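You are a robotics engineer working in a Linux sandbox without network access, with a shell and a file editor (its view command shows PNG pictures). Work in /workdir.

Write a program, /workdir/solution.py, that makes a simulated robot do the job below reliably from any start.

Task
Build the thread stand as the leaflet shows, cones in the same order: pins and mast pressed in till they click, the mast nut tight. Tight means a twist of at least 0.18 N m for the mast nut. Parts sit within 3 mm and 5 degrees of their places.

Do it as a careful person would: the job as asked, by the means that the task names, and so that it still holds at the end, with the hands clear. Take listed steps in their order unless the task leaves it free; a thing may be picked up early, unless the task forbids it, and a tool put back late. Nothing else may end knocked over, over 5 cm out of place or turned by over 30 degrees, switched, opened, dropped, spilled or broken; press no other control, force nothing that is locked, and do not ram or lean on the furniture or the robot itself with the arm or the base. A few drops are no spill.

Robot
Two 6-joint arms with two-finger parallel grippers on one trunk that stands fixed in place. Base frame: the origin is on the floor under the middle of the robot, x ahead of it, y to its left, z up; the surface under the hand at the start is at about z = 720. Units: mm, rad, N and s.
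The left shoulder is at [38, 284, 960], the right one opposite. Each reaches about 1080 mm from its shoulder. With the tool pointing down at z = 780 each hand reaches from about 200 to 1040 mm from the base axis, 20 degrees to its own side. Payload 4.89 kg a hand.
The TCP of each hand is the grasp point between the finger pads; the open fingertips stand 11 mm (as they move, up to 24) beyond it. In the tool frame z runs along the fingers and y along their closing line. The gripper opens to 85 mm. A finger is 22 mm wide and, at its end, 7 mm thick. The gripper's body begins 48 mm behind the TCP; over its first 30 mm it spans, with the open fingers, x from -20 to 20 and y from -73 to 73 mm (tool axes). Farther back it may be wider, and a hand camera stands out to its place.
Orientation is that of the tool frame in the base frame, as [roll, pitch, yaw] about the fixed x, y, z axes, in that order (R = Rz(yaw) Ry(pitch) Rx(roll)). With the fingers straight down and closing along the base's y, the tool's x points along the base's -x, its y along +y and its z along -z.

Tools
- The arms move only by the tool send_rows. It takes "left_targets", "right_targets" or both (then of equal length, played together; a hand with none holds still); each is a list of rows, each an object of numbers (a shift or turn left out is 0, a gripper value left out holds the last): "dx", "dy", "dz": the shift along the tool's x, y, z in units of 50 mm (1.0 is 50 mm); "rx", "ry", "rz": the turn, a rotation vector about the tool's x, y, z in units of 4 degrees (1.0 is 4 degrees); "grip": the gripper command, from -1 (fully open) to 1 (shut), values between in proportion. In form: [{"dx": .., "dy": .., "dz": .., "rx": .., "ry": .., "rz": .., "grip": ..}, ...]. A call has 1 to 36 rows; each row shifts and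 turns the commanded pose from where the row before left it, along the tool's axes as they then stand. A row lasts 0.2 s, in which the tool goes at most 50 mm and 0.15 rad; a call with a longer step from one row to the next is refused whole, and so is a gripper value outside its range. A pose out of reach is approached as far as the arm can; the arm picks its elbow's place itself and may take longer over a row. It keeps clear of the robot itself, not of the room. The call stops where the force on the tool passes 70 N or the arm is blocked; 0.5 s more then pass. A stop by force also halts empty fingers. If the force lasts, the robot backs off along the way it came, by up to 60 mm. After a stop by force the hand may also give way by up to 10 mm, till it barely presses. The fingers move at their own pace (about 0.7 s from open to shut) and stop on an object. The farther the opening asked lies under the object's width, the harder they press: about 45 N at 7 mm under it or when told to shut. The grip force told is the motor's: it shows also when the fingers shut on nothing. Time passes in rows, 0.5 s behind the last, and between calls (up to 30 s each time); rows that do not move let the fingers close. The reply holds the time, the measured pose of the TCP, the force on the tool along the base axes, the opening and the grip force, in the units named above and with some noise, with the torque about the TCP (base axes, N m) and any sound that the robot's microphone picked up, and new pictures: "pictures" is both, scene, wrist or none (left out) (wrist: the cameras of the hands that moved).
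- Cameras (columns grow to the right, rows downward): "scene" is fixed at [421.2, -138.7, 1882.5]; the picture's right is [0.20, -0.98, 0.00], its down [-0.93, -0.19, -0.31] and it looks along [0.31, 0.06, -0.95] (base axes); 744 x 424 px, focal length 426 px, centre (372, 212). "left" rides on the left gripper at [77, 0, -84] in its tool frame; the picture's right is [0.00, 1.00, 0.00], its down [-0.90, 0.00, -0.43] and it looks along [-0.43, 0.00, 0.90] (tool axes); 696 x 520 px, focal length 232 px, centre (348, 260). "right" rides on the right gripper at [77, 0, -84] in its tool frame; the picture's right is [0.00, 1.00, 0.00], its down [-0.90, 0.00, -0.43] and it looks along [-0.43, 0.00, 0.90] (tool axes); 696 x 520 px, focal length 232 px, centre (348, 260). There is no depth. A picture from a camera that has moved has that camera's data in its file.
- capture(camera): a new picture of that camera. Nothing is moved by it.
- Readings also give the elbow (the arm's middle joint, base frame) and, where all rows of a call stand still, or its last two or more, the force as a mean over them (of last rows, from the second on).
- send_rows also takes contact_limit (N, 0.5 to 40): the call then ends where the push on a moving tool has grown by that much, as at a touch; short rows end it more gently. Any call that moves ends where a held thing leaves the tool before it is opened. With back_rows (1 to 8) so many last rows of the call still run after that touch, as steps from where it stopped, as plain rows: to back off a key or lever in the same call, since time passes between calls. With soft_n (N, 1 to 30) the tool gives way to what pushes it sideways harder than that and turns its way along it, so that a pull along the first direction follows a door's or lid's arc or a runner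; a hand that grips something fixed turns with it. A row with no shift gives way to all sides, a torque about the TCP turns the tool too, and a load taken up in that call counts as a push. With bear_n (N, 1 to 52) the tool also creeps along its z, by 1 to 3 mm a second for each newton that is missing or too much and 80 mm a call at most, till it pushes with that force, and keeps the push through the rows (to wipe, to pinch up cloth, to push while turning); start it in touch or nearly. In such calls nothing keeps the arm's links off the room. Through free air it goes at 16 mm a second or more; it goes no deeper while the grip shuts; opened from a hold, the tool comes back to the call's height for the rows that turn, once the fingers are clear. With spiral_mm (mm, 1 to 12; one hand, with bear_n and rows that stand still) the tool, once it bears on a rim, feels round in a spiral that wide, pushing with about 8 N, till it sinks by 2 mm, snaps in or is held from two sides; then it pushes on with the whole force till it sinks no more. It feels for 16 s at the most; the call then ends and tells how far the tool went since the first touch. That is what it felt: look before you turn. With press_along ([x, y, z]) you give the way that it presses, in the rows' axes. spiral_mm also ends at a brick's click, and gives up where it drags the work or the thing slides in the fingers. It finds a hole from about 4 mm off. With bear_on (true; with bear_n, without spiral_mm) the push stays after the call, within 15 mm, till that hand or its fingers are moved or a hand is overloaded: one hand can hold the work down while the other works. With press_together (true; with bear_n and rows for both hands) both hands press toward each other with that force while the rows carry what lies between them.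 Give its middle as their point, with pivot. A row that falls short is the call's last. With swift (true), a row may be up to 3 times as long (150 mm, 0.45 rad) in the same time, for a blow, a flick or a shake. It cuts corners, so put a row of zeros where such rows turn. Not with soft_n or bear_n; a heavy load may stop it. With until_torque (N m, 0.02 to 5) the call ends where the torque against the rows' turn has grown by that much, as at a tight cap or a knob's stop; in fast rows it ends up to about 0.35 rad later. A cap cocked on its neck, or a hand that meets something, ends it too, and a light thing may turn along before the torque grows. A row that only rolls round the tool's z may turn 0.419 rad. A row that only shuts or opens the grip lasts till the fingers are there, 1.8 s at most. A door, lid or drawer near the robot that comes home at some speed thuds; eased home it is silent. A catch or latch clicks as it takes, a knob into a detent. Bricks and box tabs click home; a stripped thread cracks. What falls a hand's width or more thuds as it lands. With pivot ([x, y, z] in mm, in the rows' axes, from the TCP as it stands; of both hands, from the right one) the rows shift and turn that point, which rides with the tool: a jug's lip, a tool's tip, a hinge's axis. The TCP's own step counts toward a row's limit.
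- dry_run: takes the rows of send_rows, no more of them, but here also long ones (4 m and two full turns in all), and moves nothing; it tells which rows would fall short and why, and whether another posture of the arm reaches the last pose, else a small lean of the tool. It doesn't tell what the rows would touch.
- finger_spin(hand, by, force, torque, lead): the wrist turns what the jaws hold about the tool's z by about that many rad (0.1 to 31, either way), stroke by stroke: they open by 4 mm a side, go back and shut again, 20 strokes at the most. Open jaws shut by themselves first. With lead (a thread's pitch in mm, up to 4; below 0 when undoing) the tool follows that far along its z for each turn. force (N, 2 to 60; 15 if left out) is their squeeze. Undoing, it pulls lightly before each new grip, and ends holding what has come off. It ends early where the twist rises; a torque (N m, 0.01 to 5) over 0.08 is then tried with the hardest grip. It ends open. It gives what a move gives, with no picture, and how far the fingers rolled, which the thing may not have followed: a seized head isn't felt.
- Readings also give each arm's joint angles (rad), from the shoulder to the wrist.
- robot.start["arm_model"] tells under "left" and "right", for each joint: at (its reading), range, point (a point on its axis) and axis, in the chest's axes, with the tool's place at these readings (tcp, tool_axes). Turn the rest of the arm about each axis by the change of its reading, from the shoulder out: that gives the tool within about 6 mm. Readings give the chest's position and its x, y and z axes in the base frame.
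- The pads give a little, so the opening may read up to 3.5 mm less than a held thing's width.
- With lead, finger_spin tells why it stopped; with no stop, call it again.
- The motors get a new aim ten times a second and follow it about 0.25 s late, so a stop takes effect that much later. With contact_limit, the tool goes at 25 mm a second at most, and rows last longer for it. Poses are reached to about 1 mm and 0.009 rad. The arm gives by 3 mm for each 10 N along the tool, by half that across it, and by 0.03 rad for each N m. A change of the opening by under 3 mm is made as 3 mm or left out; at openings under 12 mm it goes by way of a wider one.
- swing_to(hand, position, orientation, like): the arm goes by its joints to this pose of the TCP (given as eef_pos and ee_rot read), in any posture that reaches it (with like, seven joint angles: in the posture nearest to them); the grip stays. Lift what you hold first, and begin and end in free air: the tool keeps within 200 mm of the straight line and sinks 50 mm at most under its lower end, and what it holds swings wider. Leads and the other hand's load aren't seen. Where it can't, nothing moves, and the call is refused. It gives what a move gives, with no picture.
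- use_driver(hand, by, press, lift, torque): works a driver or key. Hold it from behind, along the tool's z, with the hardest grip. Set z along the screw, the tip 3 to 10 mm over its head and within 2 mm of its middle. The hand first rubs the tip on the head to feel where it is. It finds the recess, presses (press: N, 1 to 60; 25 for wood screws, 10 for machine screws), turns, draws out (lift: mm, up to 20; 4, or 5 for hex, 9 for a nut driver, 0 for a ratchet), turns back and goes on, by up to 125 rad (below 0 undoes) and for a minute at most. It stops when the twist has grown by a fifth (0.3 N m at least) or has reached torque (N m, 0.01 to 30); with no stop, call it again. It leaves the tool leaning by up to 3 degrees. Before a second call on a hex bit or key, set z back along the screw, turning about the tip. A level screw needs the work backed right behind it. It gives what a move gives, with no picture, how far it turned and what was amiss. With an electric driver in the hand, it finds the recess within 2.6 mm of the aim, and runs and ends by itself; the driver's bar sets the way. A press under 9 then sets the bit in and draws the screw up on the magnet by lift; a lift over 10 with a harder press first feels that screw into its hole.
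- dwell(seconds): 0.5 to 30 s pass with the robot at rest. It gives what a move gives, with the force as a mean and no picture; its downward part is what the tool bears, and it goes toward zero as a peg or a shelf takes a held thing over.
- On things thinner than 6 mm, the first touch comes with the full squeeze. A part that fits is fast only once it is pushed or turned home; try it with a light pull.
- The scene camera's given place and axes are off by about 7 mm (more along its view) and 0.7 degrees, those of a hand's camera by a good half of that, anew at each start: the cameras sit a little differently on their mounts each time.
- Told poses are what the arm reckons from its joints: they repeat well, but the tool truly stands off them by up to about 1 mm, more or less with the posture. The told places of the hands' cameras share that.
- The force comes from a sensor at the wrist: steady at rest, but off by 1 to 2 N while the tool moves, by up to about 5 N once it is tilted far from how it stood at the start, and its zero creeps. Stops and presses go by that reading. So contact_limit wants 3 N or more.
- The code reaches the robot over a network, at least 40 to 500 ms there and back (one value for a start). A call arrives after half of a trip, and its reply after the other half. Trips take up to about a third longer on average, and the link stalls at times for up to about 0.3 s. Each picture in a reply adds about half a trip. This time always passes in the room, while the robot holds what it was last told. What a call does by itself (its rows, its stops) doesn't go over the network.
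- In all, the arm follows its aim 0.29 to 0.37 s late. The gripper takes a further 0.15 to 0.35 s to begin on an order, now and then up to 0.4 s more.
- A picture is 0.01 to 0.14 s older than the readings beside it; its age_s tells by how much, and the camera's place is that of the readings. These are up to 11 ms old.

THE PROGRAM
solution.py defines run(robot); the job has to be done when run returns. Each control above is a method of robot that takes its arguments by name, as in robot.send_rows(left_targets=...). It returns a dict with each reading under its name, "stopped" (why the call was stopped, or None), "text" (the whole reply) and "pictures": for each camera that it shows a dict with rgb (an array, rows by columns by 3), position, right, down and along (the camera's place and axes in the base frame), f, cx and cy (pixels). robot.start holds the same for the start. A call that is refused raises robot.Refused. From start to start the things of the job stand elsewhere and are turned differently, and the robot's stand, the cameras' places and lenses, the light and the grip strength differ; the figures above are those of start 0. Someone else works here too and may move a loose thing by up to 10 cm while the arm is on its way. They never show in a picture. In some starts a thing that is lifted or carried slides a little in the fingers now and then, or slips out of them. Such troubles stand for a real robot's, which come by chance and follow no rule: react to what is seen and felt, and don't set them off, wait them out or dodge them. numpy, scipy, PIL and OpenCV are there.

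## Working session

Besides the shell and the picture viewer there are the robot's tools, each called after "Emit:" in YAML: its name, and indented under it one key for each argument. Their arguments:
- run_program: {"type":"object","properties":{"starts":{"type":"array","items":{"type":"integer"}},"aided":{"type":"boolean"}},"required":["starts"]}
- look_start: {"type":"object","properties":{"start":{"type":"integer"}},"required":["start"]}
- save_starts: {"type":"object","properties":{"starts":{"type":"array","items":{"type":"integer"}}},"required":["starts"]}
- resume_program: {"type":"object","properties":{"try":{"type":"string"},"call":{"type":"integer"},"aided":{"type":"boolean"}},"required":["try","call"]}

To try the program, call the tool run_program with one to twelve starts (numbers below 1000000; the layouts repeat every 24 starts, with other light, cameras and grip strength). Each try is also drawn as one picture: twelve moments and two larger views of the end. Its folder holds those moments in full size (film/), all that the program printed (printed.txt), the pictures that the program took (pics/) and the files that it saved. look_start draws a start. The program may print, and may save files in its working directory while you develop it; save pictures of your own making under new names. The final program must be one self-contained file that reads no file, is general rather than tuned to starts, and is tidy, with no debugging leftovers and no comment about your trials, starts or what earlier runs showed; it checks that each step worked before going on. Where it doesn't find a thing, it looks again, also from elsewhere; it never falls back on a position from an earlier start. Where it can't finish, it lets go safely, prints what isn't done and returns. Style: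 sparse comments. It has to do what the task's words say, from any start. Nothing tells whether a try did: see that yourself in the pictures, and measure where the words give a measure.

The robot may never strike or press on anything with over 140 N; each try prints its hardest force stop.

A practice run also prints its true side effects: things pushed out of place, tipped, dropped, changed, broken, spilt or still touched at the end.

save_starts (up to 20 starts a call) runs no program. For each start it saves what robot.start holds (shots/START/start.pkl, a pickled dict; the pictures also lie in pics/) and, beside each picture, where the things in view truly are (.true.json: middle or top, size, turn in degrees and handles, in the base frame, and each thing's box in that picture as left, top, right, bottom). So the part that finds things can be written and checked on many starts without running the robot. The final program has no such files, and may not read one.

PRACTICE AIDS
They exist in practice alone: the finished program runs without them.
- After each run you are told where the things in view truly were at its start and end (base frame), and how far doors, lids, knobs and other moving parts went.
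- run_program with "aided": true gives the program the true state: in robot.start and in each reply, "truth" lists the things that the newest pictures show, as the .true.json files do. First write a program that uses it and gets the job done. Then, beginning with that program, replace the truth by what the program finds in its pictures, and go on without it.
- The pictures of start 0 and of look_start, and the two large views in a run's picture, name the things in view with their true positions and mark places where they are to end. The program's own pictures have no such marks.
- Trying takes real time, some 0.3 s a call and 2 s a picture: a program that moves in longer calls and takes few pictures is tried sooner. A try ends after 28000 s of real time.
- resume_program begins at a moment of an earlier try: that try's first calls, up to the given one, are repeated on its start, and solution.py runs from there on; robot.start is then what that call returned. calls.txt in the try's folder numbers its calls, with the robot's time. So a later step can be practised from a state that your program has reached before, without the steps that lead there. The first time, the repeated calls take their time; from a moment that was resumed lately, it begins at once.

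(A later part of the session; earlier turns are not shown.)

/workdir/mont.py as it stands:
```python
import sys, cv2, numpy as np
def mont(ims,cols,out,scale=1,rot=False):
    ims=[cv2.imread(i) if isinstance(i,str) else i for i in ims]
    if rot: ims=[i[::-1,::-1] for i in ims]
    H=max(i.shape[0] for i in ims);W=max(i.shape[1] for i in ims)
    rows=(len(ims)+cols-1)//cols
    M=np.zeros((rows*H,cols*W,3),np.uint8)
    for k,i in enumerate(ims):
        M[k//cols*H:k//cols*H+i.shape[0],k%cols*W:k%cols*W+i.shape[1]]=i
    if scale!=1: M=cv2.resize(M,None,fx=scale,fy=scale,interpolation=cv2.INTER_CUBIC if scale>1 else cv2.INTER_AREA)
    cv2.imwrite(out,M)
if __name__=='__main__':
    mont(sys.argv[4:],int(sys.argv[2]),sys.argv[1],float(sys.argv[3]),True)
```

```bash
cd /workdir && ls -la && cat src/a_motion.py
```

```text
total 216
drwxr-xr-x  9 agent agent  4096 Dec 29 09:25 .
drwxr-xr-x 22 root  root   4096 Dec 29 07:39 ..
drwxr-xr-x  2 agent agent  4096 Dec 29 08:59 __pycache__
-rw-r--r--  1 agent agent  7234 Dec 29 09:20 cal.pkl
-rw-r--r--  1 agent agent  2754 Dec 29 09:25 core.py
-rw-r--r--  1 agent agent   450 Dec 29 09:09 data.py
-rw-r--r--  1 agent agent  1008 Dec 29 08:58 dev.py
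-rw-r--r--  1 agent agent   176 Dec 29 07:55 fix_c.npy
-rw-r--r--  1 agent agent   176 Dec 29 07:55 fix_l.npy
-rw-r--r--  1 agent agent  1672 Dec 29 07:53 lib0.py
-rw-r--r--  1 agent agent   754 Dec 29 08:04 lib1.py
-rw-r--r--  1 agent agent  1804 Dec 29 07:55 m1.py
-rw-r--r--  1 agent agent  1925 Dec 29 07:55 m2.py
-rw-r--r--  1 agent agent  1323 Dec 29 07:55 m3.py
-rw-r--r--  1 agent agent  1286 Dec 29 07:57 m4.py
-rw-r--r--  1 agent agent  2051 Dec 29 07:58 m5.py
-rw-r--r--  1 agent agent   589 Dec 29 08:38 m6.py
-rw-r--r--  1 agent agent   362 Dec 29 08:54 m7.py
-rw-r--r--  1 agent agent   667 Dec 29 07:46 mont.py
drwxr-xr-x  2 agent agent  4096 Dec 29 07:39 pics
-rw-r--r--  1 agent agent  1135 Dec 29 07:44 rect.py
drwxr-xr-x 34 agent agent  4096 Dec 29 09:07 runs
drwxr-xr-x 26 agent agent  4096 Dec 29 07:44 shots
-rw-r--r--  1 agent agent   465 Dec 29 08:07 show.py
-rw-r--r--  1 agent agent  1099 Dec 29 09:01 solution.py
drwxr-xr-x  2 agent agent  4096 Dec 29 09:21 src
drwxr-xr-x  3 agent agent  4096 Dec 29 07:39 start0
-rw-r--r--  1 agent agent   987 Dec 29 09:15 t1.py
-rw-r--r--  1 agent agent  1398 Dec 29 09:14 t2.py
-rw-r--r--  1 agent agent   967 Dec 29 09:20 t3.py
-rw-r--r--  1 agent agent  1938 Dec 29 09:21 t4.py
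-rw-r--r--  1 agent agent   846 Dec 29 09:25 t5.py
drwxr-xr-x  2 agent agent  4096 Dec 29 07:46 v
-rw-r--r--  1 agent agent  2575 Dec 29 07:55 vis0.py
-rw-r--r--  1 agent agent 68737 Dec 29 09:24 worlds.pkl
"""Builds the thread stand: pins, pads, holders, cones, mast, guide, nut."""
import itertools
from dataclasses import dataclass, field

import cv2
import numpy as np
from scipy.ndimage import gaussian_filter1d, map_coordinates
from scipy.optimize import least_squares
from scipy.spatial.transform import Rotation

UP = np.array([0.0, 0.0, 1.0])
norm = np.linalg.norm


class Trouble(Exception):
    """A step did not work out; the message says what was seen or felt."""


def unit(v):
    return v / np.maximum(norm(v, axis=-1, keepdims=True), 1e-9)


def wrap(angle, period=2 * np.pi):
    return (angle + period / 2) % period - period / 2


def spin(yaw):
    c, s = np.cos(yaw), np.sin(yaw)
    return np.array([[c, -s, 0], [s, c, 0], [0, 0, 1.0]])


def heading(yaw):
    return np.stack([np.cos(yaw), np.sin(yaw), 0 * yaw], -1)


# ---------------------------------------------------------------- arms
# A pose is [x, y, z, yaw, tilt]. The jaws always close along a level line;
# tilt swings the fingers about that line, towards the heading yaw.

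SHOULDER, OFFSET, UPPER, FORE, WRIST, HAND = (60, 420, 960), 134, 425, 392, 100, 242
MAX_STRETCH, MAX_ROLL = 814, np.radians(171)


def tool_axes(q):
    ahead, tilt = heading(q[..., 3]), q[..., 4:5]
    x = -ahead * np.cos(tilt) - UP * np.sin(tilt)
    z = ahead * np.sin(tilt) - UP * np.cos(tilt)
    return np.stack([x, np.cross(z, x), z], -1)


def between(a, b, step=45.0, turn=0.13):
    """The poses after a, up to b."""
    d = b - a
    n = max(1, int(np.ceil(max(norm(d[:3]) / step, norm(d[3:]) / turn))))
    return a + d * np.arange(1, n + 1)[:, None] / n


def moved(q, shift):
    return q + np.r_[shift, 0, 0]


class Arm:
    def __init__(self, robot, side):
        self.robot, self.side = robot, side
        self.sign = 1 if side == "left" else -1
        self.shoulder = np.array(SHOULDER) * [1.0, self.sign, 1]
        self.camera_fix, self.calibrated = np.zeros(6), False
        self.table_colour = np.full(3, 140.0)
        self.held = None
        self.read(robot.start)
        self.sync()

    def read(self, reply):
        self.reply = reply
        get = lambda name: np.array(reply[f"{self.side}_{name}"], float)
        self.p, self.R = get("eef_pos"), Rotation.from_euler("xyz", get("ee_rot")).as_matrix()
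        self.force, self.torque = get("ft_force"), get("wrist_torque")
        self.width, self.squeeze = float(get("grip_width")), float(get("gripper_force"))
        pan, *_, roll = -self.sign * get("joint angles")
        yaw = np.arctan2(-self.R[0, 1], self.R[1, 1])
        tilt = np.arctan2(-self.R[2, 0], -self.R[2, 2])
        self.q = np.r_[self.p, pan - roll + wrap(yaw - pan + roll), tilt]
        return reply

    def sync(self):
        self.aim, self.aim_axes = self.q.copy(), self.R

    def links(self, q):
        """Joint places for poses q, with how far the arm is stretched and the wrist rolled."""
        axes = tool_axes(q)
        x, z = axes[..., 0], axes[..., 2]
        wrist = q[..., :3] - HAND * z
        d = wrist - self.shoulder
        radius = np.maximum(norm(d[..., :2], axis=-1), OFFSET)
        pan = np.arctan2(d[..., 1], d[..., 0]) + self.sign * np.arcsin(OFFSET / radius)
        out, left = heading(pan), heading(pan + np.pi / 2)
        link = unit(np.cross(z, left))
        bend = wrist - WRIST * link
        a, b = ((bend - self.shoulder) * out).sum(-1), bend[..., 2] - self.shoulder[2]
        stretch = np.hypot(a, b)
        cosine = (UPPER ** 2 + stretch ** 2 - FORE ** 2) / (2 * UPPER * stretch)
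        rise = np.arctan2(b, a) + np.arccos(np.clip(cosine, -1, 1))
        elbow = self.shoulder + UPPER * (out * np.cos(rise)[..., None] + UP * np.sin(rise)[..., None])
        roll = np.arctan2((np.cross(-link, x) * z).sum(-1), (-link * x).sum(-1))
        roll = pan - q[..., 3] + wrap(roll - pan + q[..., 3])
        ok = (stretch < MAX_STRETCH) & (a > 220) & (abs(roll) < MAX_ROLL)
        ok &= abs((z * left).sum(-1)) < 0.8
        return dict(axes=axes, wrist=wrist, bend=bend, elbow=elbow, link=link,
                    outward=left * self.sign, stretch=stretch, roll=roll, ok=ok)

    def bearing(self, point):
        d = np.asarray(point)[:2] - self.shoulder[:2]
        return np.arctan2(d[1], d[0])

    def rows(self, poses):
        rows = []
        for q in poses:
            axes = tool_axes(q)
            shift = self.aim_axes.T @ (q[:3] - self.aim[:3]) / 50
            turn = Rotation.from_matrix(self.aim_axes.T @ axes).as_rotvec(degrees=True) / 4
            rows.append(dict(zip(("dx", "dy", "dz", "rx", "ry", "rz"), map(float, np.r_[shift, turn]))))
            self.aim, self.aim_axes = q.copy(), axes
        return rows

    def send(self, rows, **options):
        reply = self.read(self.robot.send_rows(**{f"{self.side}_targets": rows}, **options))
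        if reply["stopped"]:
            self.sync()
        return reply["stopped"]

    def follow(self, *corners, step=45.0, width=None, **options):
        """Goes through the corners; returns why it was stopped, or None."""
        corners = [self.aim, *corners]
        poses = np.concatenate([between(a, b, step) for a, b in zip(corners, corners[1:])])
        for start in range(0, len(poses), 36):
            rows = self.rows(poses[start:start + 36])
            if width is not None:
                rows[0]["grip"] = 1 - width / 42.5
            if self.send(rows, **options):
                return self.reply["stopped"]

    def shift(self, vector, **options):
        return self.follow(moved(self.aim, vector), **options)

    def jaws(self, width):
        self.read(self.robot.send_rows(**{f"{self.side}_targets": [{"grip": 1 - width / 42.5}]}))

    def settle(self, target, point=np.zeros(3), within=0.35):
        """Brings a point that rides with the tool (tool axes) over the target."""
        for _ in range(6):
            miss = (target - self.p - self.R @ point) * [1, 1, 0]
            if norm(miss) < within:
                break
            self.shift(miss if norm(miss) > 1.5 else 0.7 * miss)

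    def picture(self):
        return self.robot.capture(camera=self.side)["pictures"][self.side]
```

```bash
cd /workdir && cat src/b_shapes.py src/c_vision.py
```

```text
# ---------------------------------------------------------------- the kit
# Sizes in mm. A part's frame has its origin under its middle, z up, y along its length.

LIGHT, DARK = (0.3, 0.3, 0.3), (-0.3, -0.3, -0.3)
RED, WARM, COLD, ANY = (0.7, -0.7, 0), (0.7, 0, -0.7), (-0.7, 0, 0.7), (0, 0, 0)
CIRCLE = heading(np.arange(36) * np.pi / 18)
SQUARE = np.array([[1, -1, 0], [1, 1, 0], [-1, 1, 0], [-1, -1, 0.0]])


def disc(z, r, y=0):
    return CIRCLE * r + [0, y, z]


def oblong(z, half_x, half_y):
    return SQUARE * [half_x, half_y, 0] + [0, 0, z]


class Round:
    def __init__(self, z0, z1, r0, r1=None):
        self.z, self.r = (z0, z1), (r0, r1 or r0)
        self.low, self.high = disc(z0, self.r[0]), disc(z1, self.r[1])

    def distance(self, p):
        side = np.hypot(p[..., 0], p[..., 1]) - np.interp(p[..., 2], self.z, self.r)
        end = np.maximum(self.z[0] - p[..., 2], p[..., 2] - self.z[1])
        return np.hypot(np.maximum(side, 0), np.maximum(end, 0)) + np.minimum(np.maximum(side, end), 0)


class Block:
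    def __init__(self, z0, z1, half_x, half_y):
        self.middle, self.half = UP * (z0 + z1) / 2, np.array([half_x, half_y, (z1 - z0) / 2])
        self.low, self.high, self.z_top = oblong(z0, half_x, half_y), oblong(z1, half_x, half_y), z1

    def distance(self, p):
        d = abs(p - self.middle) - self.half
        return norm(np.maximum(d, 0), axis=-1) + np.minimum(d.max(-1), 0)


class Tent:
    """The leaflet with its prop; the printed face rises from the y axis."""

    def __init__(self, half_y, depth, height):
        self.half_y, self.depth, self.height = half_y, depth, height
        self.low = oblong(0, depth / 2, half_y) + [depth / 2, 0, 0]
        self.high = oblong(height, 1, half_y) + [depth, 0, 0]

    def distance(self, p):
        face = (p[..., 2] * self.depth - p[..., 0] * self.height) / np.hypot(self.depth, self.height)
        d = np.stack([face, abs(p[..., 1]) - self.half_y, p[..., 2] - self.height], -1)
        return norm(np.maximum(d, 0), axis=-1) + np.minimum(d.max(-1), 0)


@dataclass(eq=False)
class Kind:
    name: str
    pieces: list
    outline: tuple = None  # how the part's colour differs from what lies around it
    marks: list = field(default_factory=list)  # flat loops, with how inside differs from outside
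    round: bool = True

    @property
    def height(self):
        return self.pieces[-1].high[0, 2]


PLACES = (135, 55, -55, -135)
RACK_PINS, RACK_MAST, RACK_FLOOR = (95, 50, 5, -40), -90, 6
CONE_ORDER = ("brown", "blue", "yellow", "white")

BASE = Kind("base", [Block(0, 18, 42, 175), Block(18, 44, 13, 17)], round=False, marks=[
    (oblong(18, 42, 175), LIGHT), (oblong(44, 6.7, 10.7), DARK), *[(disc(18, 6, y), DARK) for y in PLACES]])
RACK = Kind("rack", [Block(0, 40, 30, 120)], WARM, round=False)
BOARD = Kind("pad board", [Block(0, 6, 75, 79)], WARM, round=False)
CRADLE = Kind("cradle", [Block(0, 18, 19, 88)], round=False)
LEAFLET = Kind("leaflet", [Tent(210, 152, 263)], round=False)
PIN = Kind("pin", [Round(0, 90, 5)], ANY)
PAD = Kind("pad", [Round(0, 7, 28)], DARK, [(disc(7, 7), ANY)])
HOLDER = Kind("holder", [Round(0, 24, 21, 18.5), Round(24, 40, 12)], RED, [(disc(40, 5.5), DARK)])
CONE = Kind("cone", [Round(0, 100, 30, 21), Round(100, 116, 15.5, 14.7)], ANY, [(disc(116, 10.8), DARK)])
MAST = Kind("mast", [Block(0, 210, 5, 9), Block(210, 215, 8.5, 12.5), Block(215, 224, 5, 9),
                     Round(224, 236, 3)], ANY, round=False)
GUIDE = Kind("guide", [Block(0, 10, 11, 148)], round=False, marks=[(disc(10, 7, y), LIGHT) for y in PLACES])
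EYELET = Kind("eyelet", [], marks=[(disc(0, 7), LIGHT)])
NUT = Kind("nut", [Round(0, 16, 14)], WARM, [(disc(16, 3.1), DARK)])


@dataclass(eq=False)
class Thing:
    kind: Kind
    p: np.ndarray
    R: np.ndarray = field(default_factory=lambda: np.eye(3))
    colour: str = ""

    def __str__(self):
        return f"{self.colour} {self.kind.name}".strip()

    @property
    def yaw(self):
        return np.arctan2(-self.R[0, 1], self.R[1, 1])

    def at(self, *local):
        return self.p + self.R @ np.array(local, float)

    def to_world(self, points):
        return points @ self.R.T + self.p

    def distance(self, points):
        local = (points - self.p) @ self.R
        return np.min([piece.distance(local) for piece in self.kind.pieces], 0)


def fingertip(width):
    """How far the fingertips stand beyond the TCP."""
    return np.sqrt(57 ** 2 - (width / 2 - 6) ** 2) - 32.5


def hand_hulls(width):
    gap, tip = width / 2, fingertip(width)
    finger = list(itertools.product((-11.5, 11.5), (gap, gap + 13), (tip - 40, tip)))
    linkage = [(s * x, y, z) for s in (-1, 1) for x, y, z in (
        (15, gap, tip - 38), (15, gap + 33, tip - 42), (20, 73, -90), (20, 5, -76), (20, gap - 1, tip - 48))]
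    palm = list(itertools.product((-20, 20), (-30, 30), (-90, -48)))
    return [np.array(palm)] + [np.array(h) * [1, s, 1] for h in (finger, linkage) for s in (-1, 1)]


# ---------------------------------------------------------------- seeing

class View:
    """A hand camera's picture, with the hand itself masked out."""

    def __init__(self, picture, arm):
        self.arm, self.tool, self.width = arm, (arm.p, arm.R), arm.width
        self.rgb = picture["rgb"].astype(np.float32)
        u, _, v = np.linalg.svd(np.array([picture[k] for k in ("right", "down", "along")], float))
        self.told = np.array(picture["position"], float), u @ v
        self.f, self.centre = picture["f"], np.array([picture["cx"], picture["cy"]]) - 0.5
        self.refresh()

    def correct(self, fix):
        eye, axes = self.told
        self.eye, self.axes = eye + fix[:3] @ axes, Rotation.from_rotvec(fix[3:] / 100).as_matrix() @ axes

    def refresh(self):
        self.correct(self.arm.camera_fix)
        p, R = self.tool
        self.hand = self.cover([h @ R.T + p for h in hand_hulls(self.width)], 3 if self.arm.calibrated else 20)

    def project(self, points):
        d = (points - self.eye) @ self.axes.T
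        return self.centre + self.f * d[..., :2] / np.maximum(d[..., 2:], 1.0)

    def rays(self, pixels):
        xy = (pixels - self.centre) / self.f
        return unit(np.concatenate([xy, np.ones_like(xy[..., :1])], -1) @ self.axes)

    def cover(self, hulls, grow=0):
        mask = np.zeros(self.rgb.shape[:2], np.uint8)
        for points in hulls:
            if ((points - self.eye) @ self.axes[2]).min() > 5:
                cv2.fillConvexPoly(mask, cv2.convexHull(self.project(points).round().astype(np.int32)), 1)
        if grow:
            mask = cv2.dilate(mask, np.ones((2 * abs(grow) + 1,) * 2, np.uint8))
        return mask > 0

    def shows(self, points, hidden=None):
        hidden = self.hand if hidden is None else hidden
        u, v = np.moveaxis(self.project(points).round().astype(int), -1, 0)
        height, width = hidden.shape
        inside = (u > 3) & (u < width - 4) & (v > 3) & (v < height - 4) & ((points - self.eye) @ self.axes[2] > 20)
        return inside & ~hidden[v.clip(0, height - 1), u.clip(0, width - 1)]

    def sample(self, image, points):
        pixels = self.project(points).astype(np.float32)
        return cv2.remap(image, pixels[..., 0], pixels[..., 1], cv2.INTER_LINEAR)

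    def tones(self):
        """Lightness, redness and yellowness, as log ratios to the table top."""
        r, g, b = np.moveaxis(np.log((self.rgb + 6) / (self.arm.table_colour + 6)), -1, 0).astype(np.float32)
        return g, r - g, g - b


def hulls_of(thing):
    return [thing.to_world(np.r_[piece.low, piece.high]) for piece in thing.kind.pieces]


def outline_edges(piece, eye):
    low, high = piece.low, piece.high
    next_low, next_high = np.roll(low, -1, 0), np.roll(high, -1, 0)
    facing = (np.cross(next_low - low, high - low) * (eye - low)).sum(1) > 0
    top, bottom, sides = facing != (eye[2] > high[0, 2]), facing != (eye[2] < low[0, 2]), facing != np.roll(facing, 1)
    return np.r_[high[top], low[bottom], low[sides]], np.r_[next_high[top], next_low[bottom], high[sides]]


def edge_points(view, thing, hidden):
    """Points on the edges that the view should show: place, direction, inner side and contrast."""
    kind, eye = thing.kind, (view.eye - thing.p) @ thing.R
    loops = [(loop, np.roll(loop, -1, 0), loop.mean(0), contrast, hidden)
             for loop, contrast in kind.marks if eye[2] > loop[0, 2] + 0.25 * norm(eye - loop[0])]
    if kind.outline is not None:
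        hulls = hulls_of(thing)
        for i, piece in enumerate(kind.pieces):
            behind = hidden | view.cover(hulls[:i] + hulls[i + 1:], 1)
            loops.append((*outline_edges(piece, eye), np.r_[piece.low, piece.high].mean(0), kind.outline, behind))
    found = [np.zeros((0, 4, 3))]
    for starts, ends, middle, contrast, mask in loops:
        for a, b in zip(starts, ends):
            length = norm(b - a)
            n = int(np.clip(length / 3, 1, 24))
            rim = 0.1 if length > 50 else 0.15
            points = a + (b - a) * (rim + (1 - 2 * rim) * (np.arange(n)[:, None] + 0.5) / n)
            points = points[view.shows(thing.to_world(points), mask)]
            found.append(np.stack(np.broadcast_arrays(points, (b - a) / length, middle, contrast), 1))
    return np.concatenate(found)


def find_edges(view, thing, edges, reach):
    """Where the picture has these edges, within reach pixels of the thing's present pose."""
    points, along, middles, contrast = np.moveaxis(edges, 1, 0)
    pixels = view.project(thing.to_world(points))
    across = unit(view.project(thing.to_world(points + 0.1 * along)) - pixels)[:, ::-1] * [1, -1]
    across *= np.sign((across * (pixels - view.project(thing.to_world(middles)))).sum(1))[:, None]
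    steps = np.arange(-reach - 2, reach + 2.01, 0.25)
    line = (pixels[:, None] + across[:, None] * steps[:, None]).astype(np.float32)
    colours = cv2.remap(view.rgb, line[..., 0], line[..., 1], cv2.INTER_CUBIC, borderMode=cv2.BORDER_REPLICATE)
    fall = -4 * gaussian_filter1d(colours * (140 / view.arm.table_colour), 2.5, axis=1, order=1)[:, 7:-7]
    strength = np.where(contrast.any(1)[:, None], (fall * contrast[:, None]).sum(2), norm(fall, axis=2) / 1.7)
    steps, inner = steps[8:-8], strength[:, 1:-1]
    peaks = (inner >= strength[:, :-2]) & (inner > strength[:, 2:]) & (inner > 2.0)
    merit = np.where(peaks, inner * (1 - 0.5 * (steps / reach) ** 2), 0)
    i, k = np.arange(len(edges)), merit.argmax(1)
    a, b, c = strength[i, k], strength[i, k + 1], strength[i, k + 2]
    offset = steps[k] + 0.125 * (a - c) / np.minimum(a - 2 * b + c, -1e-6)
    ok = peaks.any(1)
    return points[ok], (pixels + across * offset[:, None])[ok], across[ok], np.sqrt(np.minimum(b[ok] / 10, 1))


def on_table(thing, x):
    """Free to slide and, unless it is round, to turn."""
    return Thing(thing.kind, thing.p + [x[0], x[1], 0], spin(x[2] / 100 * (not thing.kind.round)) @ thing.R,
                 thing.colour)


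def fit(views, thing, reaches=(6, 4, 2.5, 1.5), free=on_table, leeway=(20, 20, 20), blockers=()):
    """Fits the thing's edges to the views; returns it with the share of its edges that match."""
    x, leeway = np.zeros(len(leeway)), np.array(leeway, float)
    hidden = [v.hand | v.cover([h for b in blockers for h in hulls_of(b)], 2) for v in views]
    for reach in reaches:
        now = free(thing, x)
        sought = [(v, edge_points(v, now, h)) for v, h in zip(views, hidden)]
        found = [(v, *find_edges(v, now, e, reach)) for v, e in sought if len(e)]
        total = sum(len(e) for _, e in sought)
        if sum(len(f[1]) for f in found) < 8:
            return thing, 0.0

        def misses(y):
            trial = free(thing, y)
            return np.concatenate([((v.project(trial.to_world(p)) - q) * n).sum(1) for v, p, q, n, _ in found])

        weights = np.concatenate([f[4] for f in found])
        x = least_squares(lambda y: np.r_[misses(y) * weights, 0.3 * y / leeway], x,
                          loss="cauchy", f_scale=0.3 * reach, max_nfev=25).x
    return free(thing, x), float((abs(misses(x)) < 0.9).sum() / max(total, 16))


class Plan:
    """The table from above, on a grid."""

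    def __init__(self, middle=(760, 0), half=(440, 780), cell=2.0):
        self.cell = cell
        x, y = (np.arange(m - h, m + h, cell) for m, h in zip(middle, half))
        self.xy = np.stack(np.meshgrid(x, y, indexing="ij"), -1)

    def level(self, z):
        return np.dstack([self.xy, np.full(self.xy.shape[:2], z)])

    def blend(self, views, feature, z, match=None):
        """A feature of the pictures laid on the level z and averaged; steep, near views count most."""
        points, total, weights = self.level(z), 0, 1e-9
        for view in views:
            image = view.sample(feature(*view.tones()).astype(np.float32), points)
            weight = view.shows(points).astype(np.float32)
            if match is not None:
                image = likeness(image, match)
                weight = cv2.erode(weight, np.ones(match.shape, np.uint8), borderValue=0)
            weight *= ((view.eye[2] - z) / norm(points - view.eye, axis=-1)) ** 3
            total, weights = total + image * weight, weights + weight
        return (total / weights).astype(np.float32)

    def stencil(self, reach, pattern, yaw=0.0):
        steps = np.arange(-(reach // self.cell), reach // self.cell + 1) * self.cell
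        x, y = np.meshgrid(steps, steps, indexing="ij")
        c, s = np.cos(yaw), np.sin(yaw)
        return cv2.GaussianBlur(pattern(c * x + s * y, c * y - s * x).astype(np.float32), (3, 3), 0.6)

    def contrast(self, image, reach, inside, around, yaw=0.0):
        a, b = self.stencil(reach, inside, yaw), self.stencil(reach, around, yaw)
        return cv2.filter2D(image, -1, a / a.sum() - b / b.sum(), borderType=cv2.BORDER_CONSTANT)

    def peaks(self, score, least, apart, most=8):
        score = score.copy()
        for _ in range(most):
            cell = np.unravel_index(score.argmax(), score.shape)
            if score[cell] < least:
                return
            yield self.xy[cell], cell
            score[norm(self.xy - self.xy[cell], axis=-1) < apart] = -1


def likeness(image, pattern):
    """Correlation with the pattern; faint texture scores low."""
    size, pattern = pattern.shape, (pattern - pattern.mean()) / pattern.std()
    spread = cv2.blur(image * image, size) - cv2.blur(image, size) ** 2
    return cv2.filter2D(image, -1, pattern / pattern.size) / np.sqrt(np.maximum(spread, 0) + 0.08 ** 2)


def step_up(value, low, high):
    return np.clip((value - low) / (high - low), 0, 1)


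def lightness(light, red, yellow):
    return np.exp(light)


def find_guide(views, plan, z):
    """The guide, by the row of its four eyelets; z is the level of its underside."""
    ring = plan.stencil(10, lambda x, y: (np.hypot(x, y) > 3) & (np.hypot(x, y) < 7.3))
    best, guide = 0.5, None
    for view in views:
        score = plan.blend([view], lightness, z + 10, ring)
        for a, b in itertools.combinations([xy for xy, _ in plan.peaks(score, 0.4, 30, 12)], 2):
            if abs(norm(a - b) - 270) < 12:
                row = (a + b) / 2 + np.array(PLACES)[:, None] * unit(a - b)
                merit = np.mean([score[norm(plan.xy - p, axis=-1) < 6].max(initial=0) for p in row])
                if merit > best:
                    yaw = wrap(np.arctan2(*(a - b)[::-1]) - np.pi / 2, np.pi)
                    best, guide = merit, Thing(GUIDE, np.r_[(a + b) / 2, z], spin(yaw))
    return guide


def eyelet(view, guess):
    """The pixel of the eyelet that lies near the guess, or None."""
    plan = Plan(guess[:2], (34, 34), 1.0)
    ring = plan.stencil(10, lambda x, y: (np.hypot(x, y) > 3) & (np.hypot(x, y) < 7.3))
    for xy, _ in plan.peaks(plan.blend([view], lightness, guess[2], ring), 0.6, 30, 1):
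        ring, match = fit([view], Thing(EYELET, np.r_[xy, guess[2]]), (2.5, 1.5, 1.5))
        if match > 0.8:
            return view.project(ring.p)


def calibrate(views, guide):
    """Finds how the camera truly sits on the hand, and the level of the guide's eyelets."""
    marks = np.array([guide.at(0, y, 10) for y in PLACES])
    seen = [(view, k, eyelet(view, marks[k])) for view in views for k in range(4)]
    seen = [s for s in seen if s[2] is not None]
    if len(seen) < 10:
        raise Trouble("too few of the guide's eyelets were seen to check a hand camera")

    def misses(x):
        for view in views:
            view.correct(x[:6])
        trial = on_table(guide, x[6:9])
        pixels = [view.project(trial.at(0, PLACES[k], 10 + x[9])) - pixel for view, k, pixel in seen]
        return np.concatenate(pixels + [0.01 * x])

    result = least_squares(misses, np.zeros(10), loss="soft_l1", f_scale=0.3)
    if np.median(abs(result.fun)) > 0.5:
        raise Trouble("the views of the guide do not agree")
    return result.x[:6], marks[0, 2] + result.x[9]
```

```bash
cd /workdir && cat src/d_find.py dev.py core.py t4.py solution.py
```

```text
CONE_TONES = {"brown": (-1.0, 0.28, 0.31), "blue": (-0.66, -0.3, -0.31),
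              "yellow": (-0.2, 0.26, 1.2), "white": (0.05, 0.02, 0.06)}


def tint(red, yellow, slack):
    return lambda _, r, y: np.exp(-((r - red) / slack) ** 2 - ((y - yellow) / (1.5 * slack)) ** 2)


def redness(light, red, yellow):
    return step_up(red, 0.45, 0.8)


def brassiness(light, red, yellow):
    return step_up(yellow, 0.5, 0.85)


def feltiness(light, red, yellow):
    return step_up(-light, 0.3, 0.55) * tint(0, 0, 0.12)(light, red, yellow)


def creaminess(light, red, yellow):
    return step_up(light, -0.1, 0.15) * tint(0.03, 0.15, 0.06)(light, red, yellow)


def within(r0, r1):
    return lambda x, y: (np.hypot(x, y) >= r0) & (np.hypot(x, y) < r1)


def boxed(half_x, half_y, rim=0):
    inside = lambda x, y, more: (abs(x) < half_x + more) & (abs(y) < half_y + more)
    return lambda x, y: inside(x, y, rim) & ~inside(x, y, 2) if rim else inside(x, y, 0)


def colour_of(cone, views):
    points = cone.to_world(np.outer(np.arange(15, 90, 10), UP))
    tones = [np.stack([view.sample(t, points[None])[0] for t in view.tones()], 1)[view.shows(points)] for view in views]
    tone = np.median(np.concatenate(tones + [np.zeros((1, 3))]), 0)
    return min(CONE_TONES, key=lambda name: norm((tone - CONE_TONES[name]) * [0.2, 1, 0.7]))


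def find_upright(kind, views, plan, z):
    """All round parts of this kind that stand on the level z, the best match first."""
    if kind is CONE:
        ring = plan.stencil(16, lambda x, y: within(10.8, 15)(x, y) + 0.5 * within(15, 30)(x, y))
        score = plan.blend(views, lightness, z + 116, ring)
    else:
        feature, level, hole, radius = {HOLDER: (redness, 22, 0, 19), NUT: (brassiness, 10, 0, 14),
                                        PAD: (feltiness, 7, 8, 28)}[kind]
        score = plan.contrast(plan.blend(views, feature, z + level), radius + 14,
                              within(hole, radius), within(radius + 3, radius + 12))
    found = []
    for xy, _ in plan.peaks(score, 0.33, 35):
        thing, match = fit(views, Thing(kind, np.r_[xy, z]))
        if match > 0.55:
            thing.colour = colour_of(thing, views) if kind is CONE else ""
            found.append((match, thing))
    return sorted(found, key=lambda f: -f[0])


def best_box(image, plan, inside, around, reach, turns):
    best = (0, None, None)
    for yaw in np.radians(turns):
        score = plan.contrast(image, reach, inside, around, yaw)
        cell = np.unravel_index(score.argmax(), score.shape)
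        best = max(best, (score[cell], plan.xy[cell], yaw), key=lambda b: b[0])
    return best


def find_slab(kind, feature, views, plan, z):
    piece = kind.pieces[0]
    half_x, half_y, _ = piece.half
    image = plan.blend(views, feature, z + piece.z_top)
    score, xy, yaw = best_box(image, plan, boxed(half_x, half_y), boxed(half_x, half_y, 16),
                              np.hypot(half_x, half_y) + 20, range(-90, 90, 3))
    if score > 0.25:
        thing, match = fit(views, Thing(kind, np.r_[xy, z], spin(yaw)), (8, 5, 3, 2, 1.5))
        if match > 0.45:
            return thing


def find_leaflet(views, plan, z, base):
    """By the step from the table to the paper along its lower edge."""
    image = plan.blend(views, lightness, z)
    image[base.distance(plan.level(z)) < 30] = np.median(image)
    strip = lambda x, y: (x > 0) & (x < 24) & (abs(y) < 208)
    around = lambda x, y: (x > -20) & (x < 24) & (abs(y) < 250) & ~((x > -2) & (abs(y) < 214))
    beside = lambda x, y: around(x, y) * (1 + 4 * (abs(y) > 214) * (x > 0))
    score, xy, yaw = best_box(image.clip(0.8, 1.3), plan, strip, beside, 254, range(-30, 31, 2))
    if score > 0.1:
        return Thing(LEAFLET, np.r_[xy, z], spin(yaw))
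"""dev helpers: recording robot, loading logs"""
import pickle, json, glob, os, sys, numpy as np, cv2
class Rec:
    def __init__(s,robot):
        s.r=robot; s.start=robot.start; s.Refused=robot.Refused; s.f=open('log.pkl','wb'); s.n=0; s.put('start',{},robot.start)
    def put(s,name,kw,rep):
        rep=dict(rep)
        if rep.get('pictures'):
            rep['pictures']={k:{**p,'rgb':cv2.imencode('.png',p['rgb'])[1]} for k,p in rep['pictures'].items()}
        pickle.dump((name,kw,rep),s.f); s.f.flush()
    def __getattr__(s,name):
        fn=getattr(s.r,name)
        def call(**kw):
            rep=fn(**kw); s.n+=1; s.put(name,kw,rep); return rep
        return call
def rundir(run):
    return run if os.path.isdir(str(run)) else glob.glob(f'/workdir/runs/{int(run):03d}_*')[0]
def log(run):
    out=[]; f=open(rundir(run)+'/log.pkl','rb')
    while True:
        try: out.append(pickle.load(f))
        except Exception: return out
def pic(p):
    return {**p,'rgb':cv2.imdecode(p['rgb'],1)}
import glob as _g
for _f in sorted(_g.glob('/workdir/src/[a-y]_*.py')): exec(compile(open(_f).read(),_f,'exec'))
np.set_printoptions(suppress=True,precision=2,linewidth=170)
import dev, data, glob, pickle, time
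from mont import mont
class FakeRobot:
    def __init__(s,start): s.start=start
def load_survey(start):
    L=dev.log(glob.glob(f'/workdir/runs/01[123]_start{start}')[0])
    arms={s:Arm(FakeRobot(L[0][2]),s) for s in ('left','right')}; V={'left':[],'right':[]}
    for name,kw,rep in L[1:]:
        if name=='send_rows':
            for s in arms:
                if s+'_targets' in kw: arms[s].read(rep)
        elif kw['camera'] in arms: V[kw['camera']].append(View(dev.pic(rep['pictures'][kw['camera']]),arms[kw['camera']]))
    return arms,V,L[0][2]['truth']+[t for _,_,r in L[1:] for t in r.get('truth',[])]
def save(ims,cols,scale=1,name='a'):
    mont([np.ascontiguousarray(np.clip(i if i.ndim==3 else np.dstack([i]*3),0,255).astype(np.uint8)[...,::-1]) for i in ims],cols,f'/workdir/v/{name}.png',scale)
def overlay(view,things,zoom=3,pad=25,box=None,text=''):
    pts=[]
    for t in things:
        e=edge_points(view,t,view.hand); pts.append(view.project(t.to_world(e[:,0])))
    pts=np.concatenate(pts) if pts else np.zeros((0,2))
    if box is None:
        c=(pts.min(0)+pts.max(0))/2 if len(pts) else view.project(things[0].p); h=(np.ptp(pts,axis=0).max()/2+pad) if len(pts) else 60
    else: c,h=np.array(box[:2]),box[2]
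    S=zoom if zoom>20 else int(2*h*zoom); k=S/(2*h)
    M=np.array([[-k,0,S/2+k*c[0]],[0,-k,S/2+k*c[1]]])
    im=cv2.warpAffine(np.clip(view.rgb,0,255).astype(np.uint8),M,(S,S),flags=cv2.INTER_CUBIC)
    for p in pts@M[:,:2].T+M[:,2]: cv2.circle(im,(int(p[0]*8),int(p[1]*8)),8,(0,255,0),-1,cv2.LINE_AA,3)
    cv2.putText(im,text,(2,12),0,0.42,(255,0,255),1)
    return im
def calibrated(s):
    arms,V,T=load_survey(s); cal=pickle.load(open('/workdir/cal.pkl','rb'))
    for side,a in arms.items():
        a.camera_fix,a.table,a.table_colour=cal[s,side]; a.calibrated=True
        for v in V[side]: v.refresh()
    T=list({(t['name'],round(t['centre'][0]),round(t['centre'][1])):t for t in T}.values())
    return arms,V,T
class _A: pass
def old(path,width=85):
    rep=pickle.load(open('/workdir/runs/'+path+'.pkl','rb')); side,p=list(rep['pictures'].items())[0]
    a=_A(); a.camera_fix=np.load('/workdir/fix_l.npy' if side=='left' else '/workdir/fix_c.npy'); a.calibrated=True; a.width=width
    M=np.array([p['right'],p['down'],p['along']]); a.R=M.T@np.array([[0,1,0],[-.9,0,-.43],[-.43,0,.9]]); a.p=np.array(p['position'])-a.R@[77,0,-84]
    a.table_colour=np.full(3,140.); v=View(p,a); P=Plan((700,0),(250,500),10).level(720); a.table_colour=np.median(v.sample(v.rgb,P)[v.shows(P)],0)
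    return v
from core import *
import sys
from multiprocessing import Pool
cv2.setNumThreads(1)
def one(s):
    t0=time.time()
    arms,V,T=calibrated(s); views=V['left'][:4]+V['right'][:4]; z=np.mean([a.table for a in arms.values()])
    P=Plan(); C=Plan(cell=4.0); W={}; line=f'{s} '
    for kind,name,dz in ((CONE,'thread cone',0),(HOLDER,'holder',0),(PAD,'pad',18),(NUT,'nut',0)):
        f=find_upright(kind,views,P,z+dz); W[kind.name]=[t for m,t in f]
        tr=[t for t in T if name in t['name']]
        err=[min([norm(t.p[:2]-x['centre'][:2]) for x in tr if t.colour in x['name']] or [0]) for m,t in f]
        line+=f"{kind.name} {len(f)} m{min([m for m,t in f] or [0]):.2f} e{max(err or [0]):.1f} | "
    base=find_slab(BASE,creaminess,views,C,z); rack=find_slab(RACK,tint(0.28,0.48,0.15),views,C,z); leaf=find_leaflet(views,C,z,base)
    W.update(base=[base],rack=[rack],leaflet=[leaf],guide=[fit(views,find_guide(views,P,z+18))[0]])
    for t in (base,rack,leaf): line+=(f'{t.p[0]:.0f},{t.p[1]:.0f},{t.yaw:.2f}' if t else 'NONE')+' | '
    pin=[t for t in T if 'pin' in t['name']][0]
    if rack: line+=f"{norm(rack.at(0,95,0)[:2]-pin['centre'][:2]):.1f} {fit(views,rack,(1.5,))[1]:.2f} {fit(views,base,(1.5,))[1]:.2f}"
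    line+=' '+str([t.p[:2].round().tolist() for t in W['nut']])+f' {time.time()-t0:.0f}s'
    im=np.dstack([P.blend(views,lambda l,r,y,k=k:150*np.exp(l+(r,0,-y)[k]),z) for k in range(3)]).clip(0,255).astype(np.uint8)
    for k,ts in W.items():
        for t in ts:
            if t is not None: cv2.polylines(im,[((t.to_world(t.kind.pieces[0].low)[:,:2]-P.xy[0,0])/2)[:,::-1].round().astype(np.int32)],True,(0,255,0),1)
    return line,im[::-1,::-1][:,70:-20],{k:[(t.p,t.R,t.colour) for t in ts if t is not None] for k,ts in W.items()}
if __name__=='__main__':
    R=Pool(2).map(one,range(24,48))
    for r in R: print(r[0])
    save([r[1] for r in R],4,0.72); pickle.dump([r[2] for r in R],open('worlds.pkl','wb'))
import sys
sys.path.insert(0,'/workdir')
exec(open('/workdir/src/a_motion.py').read())
import dev
def run(robot):
    robot=dev.Rec(robot)
    A={s:Arm(robot,s) for s in ('left','right')}
    truth=list(robot.start['truth'])
    park=lambda a: a.follow(np.array([480,a.sign*600,1090,0,0.]))
    for a in A.values():
        a.follow(np.r_[a.p[:2],1070,0,0],np.array([480,a.sign*600,1090,0,0.]))
    robot.capture(camera='scene')
    for a in A.values():
        for x,y in ((640,430),(860,400),(790,90),(620,90)):
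            q=np.array([x,a.sign*y,1060,0,0.]); st=a.follow(q)
            r=robot.capture(camera=a.side); truth+=r.get('truth',[])
        g=[t for t in truth if t['name']=='thread guide']
        g=np.array(g[0]['centre']) if g else np.array([660,0,743.])
        d=g-a.shoulder; d[2]=0; c=a.shoulder+d*min(1,740/norm(d)); b=a.bearing(g)
        for yaw,tilt,z in ((0,0,930),(0,0.45,900),(1.5,0.1,900),(2.6,0,940),(-1.5,0.1,900),(-0.3,-0.25,900)):
            q=np.r_[c[:2],z,b+yaw,tilt]; st=a.follow(q); robot.capture(camera=a.side)
        a.follow(np.r_[c[:2],1060,0,0]); park(a)
```

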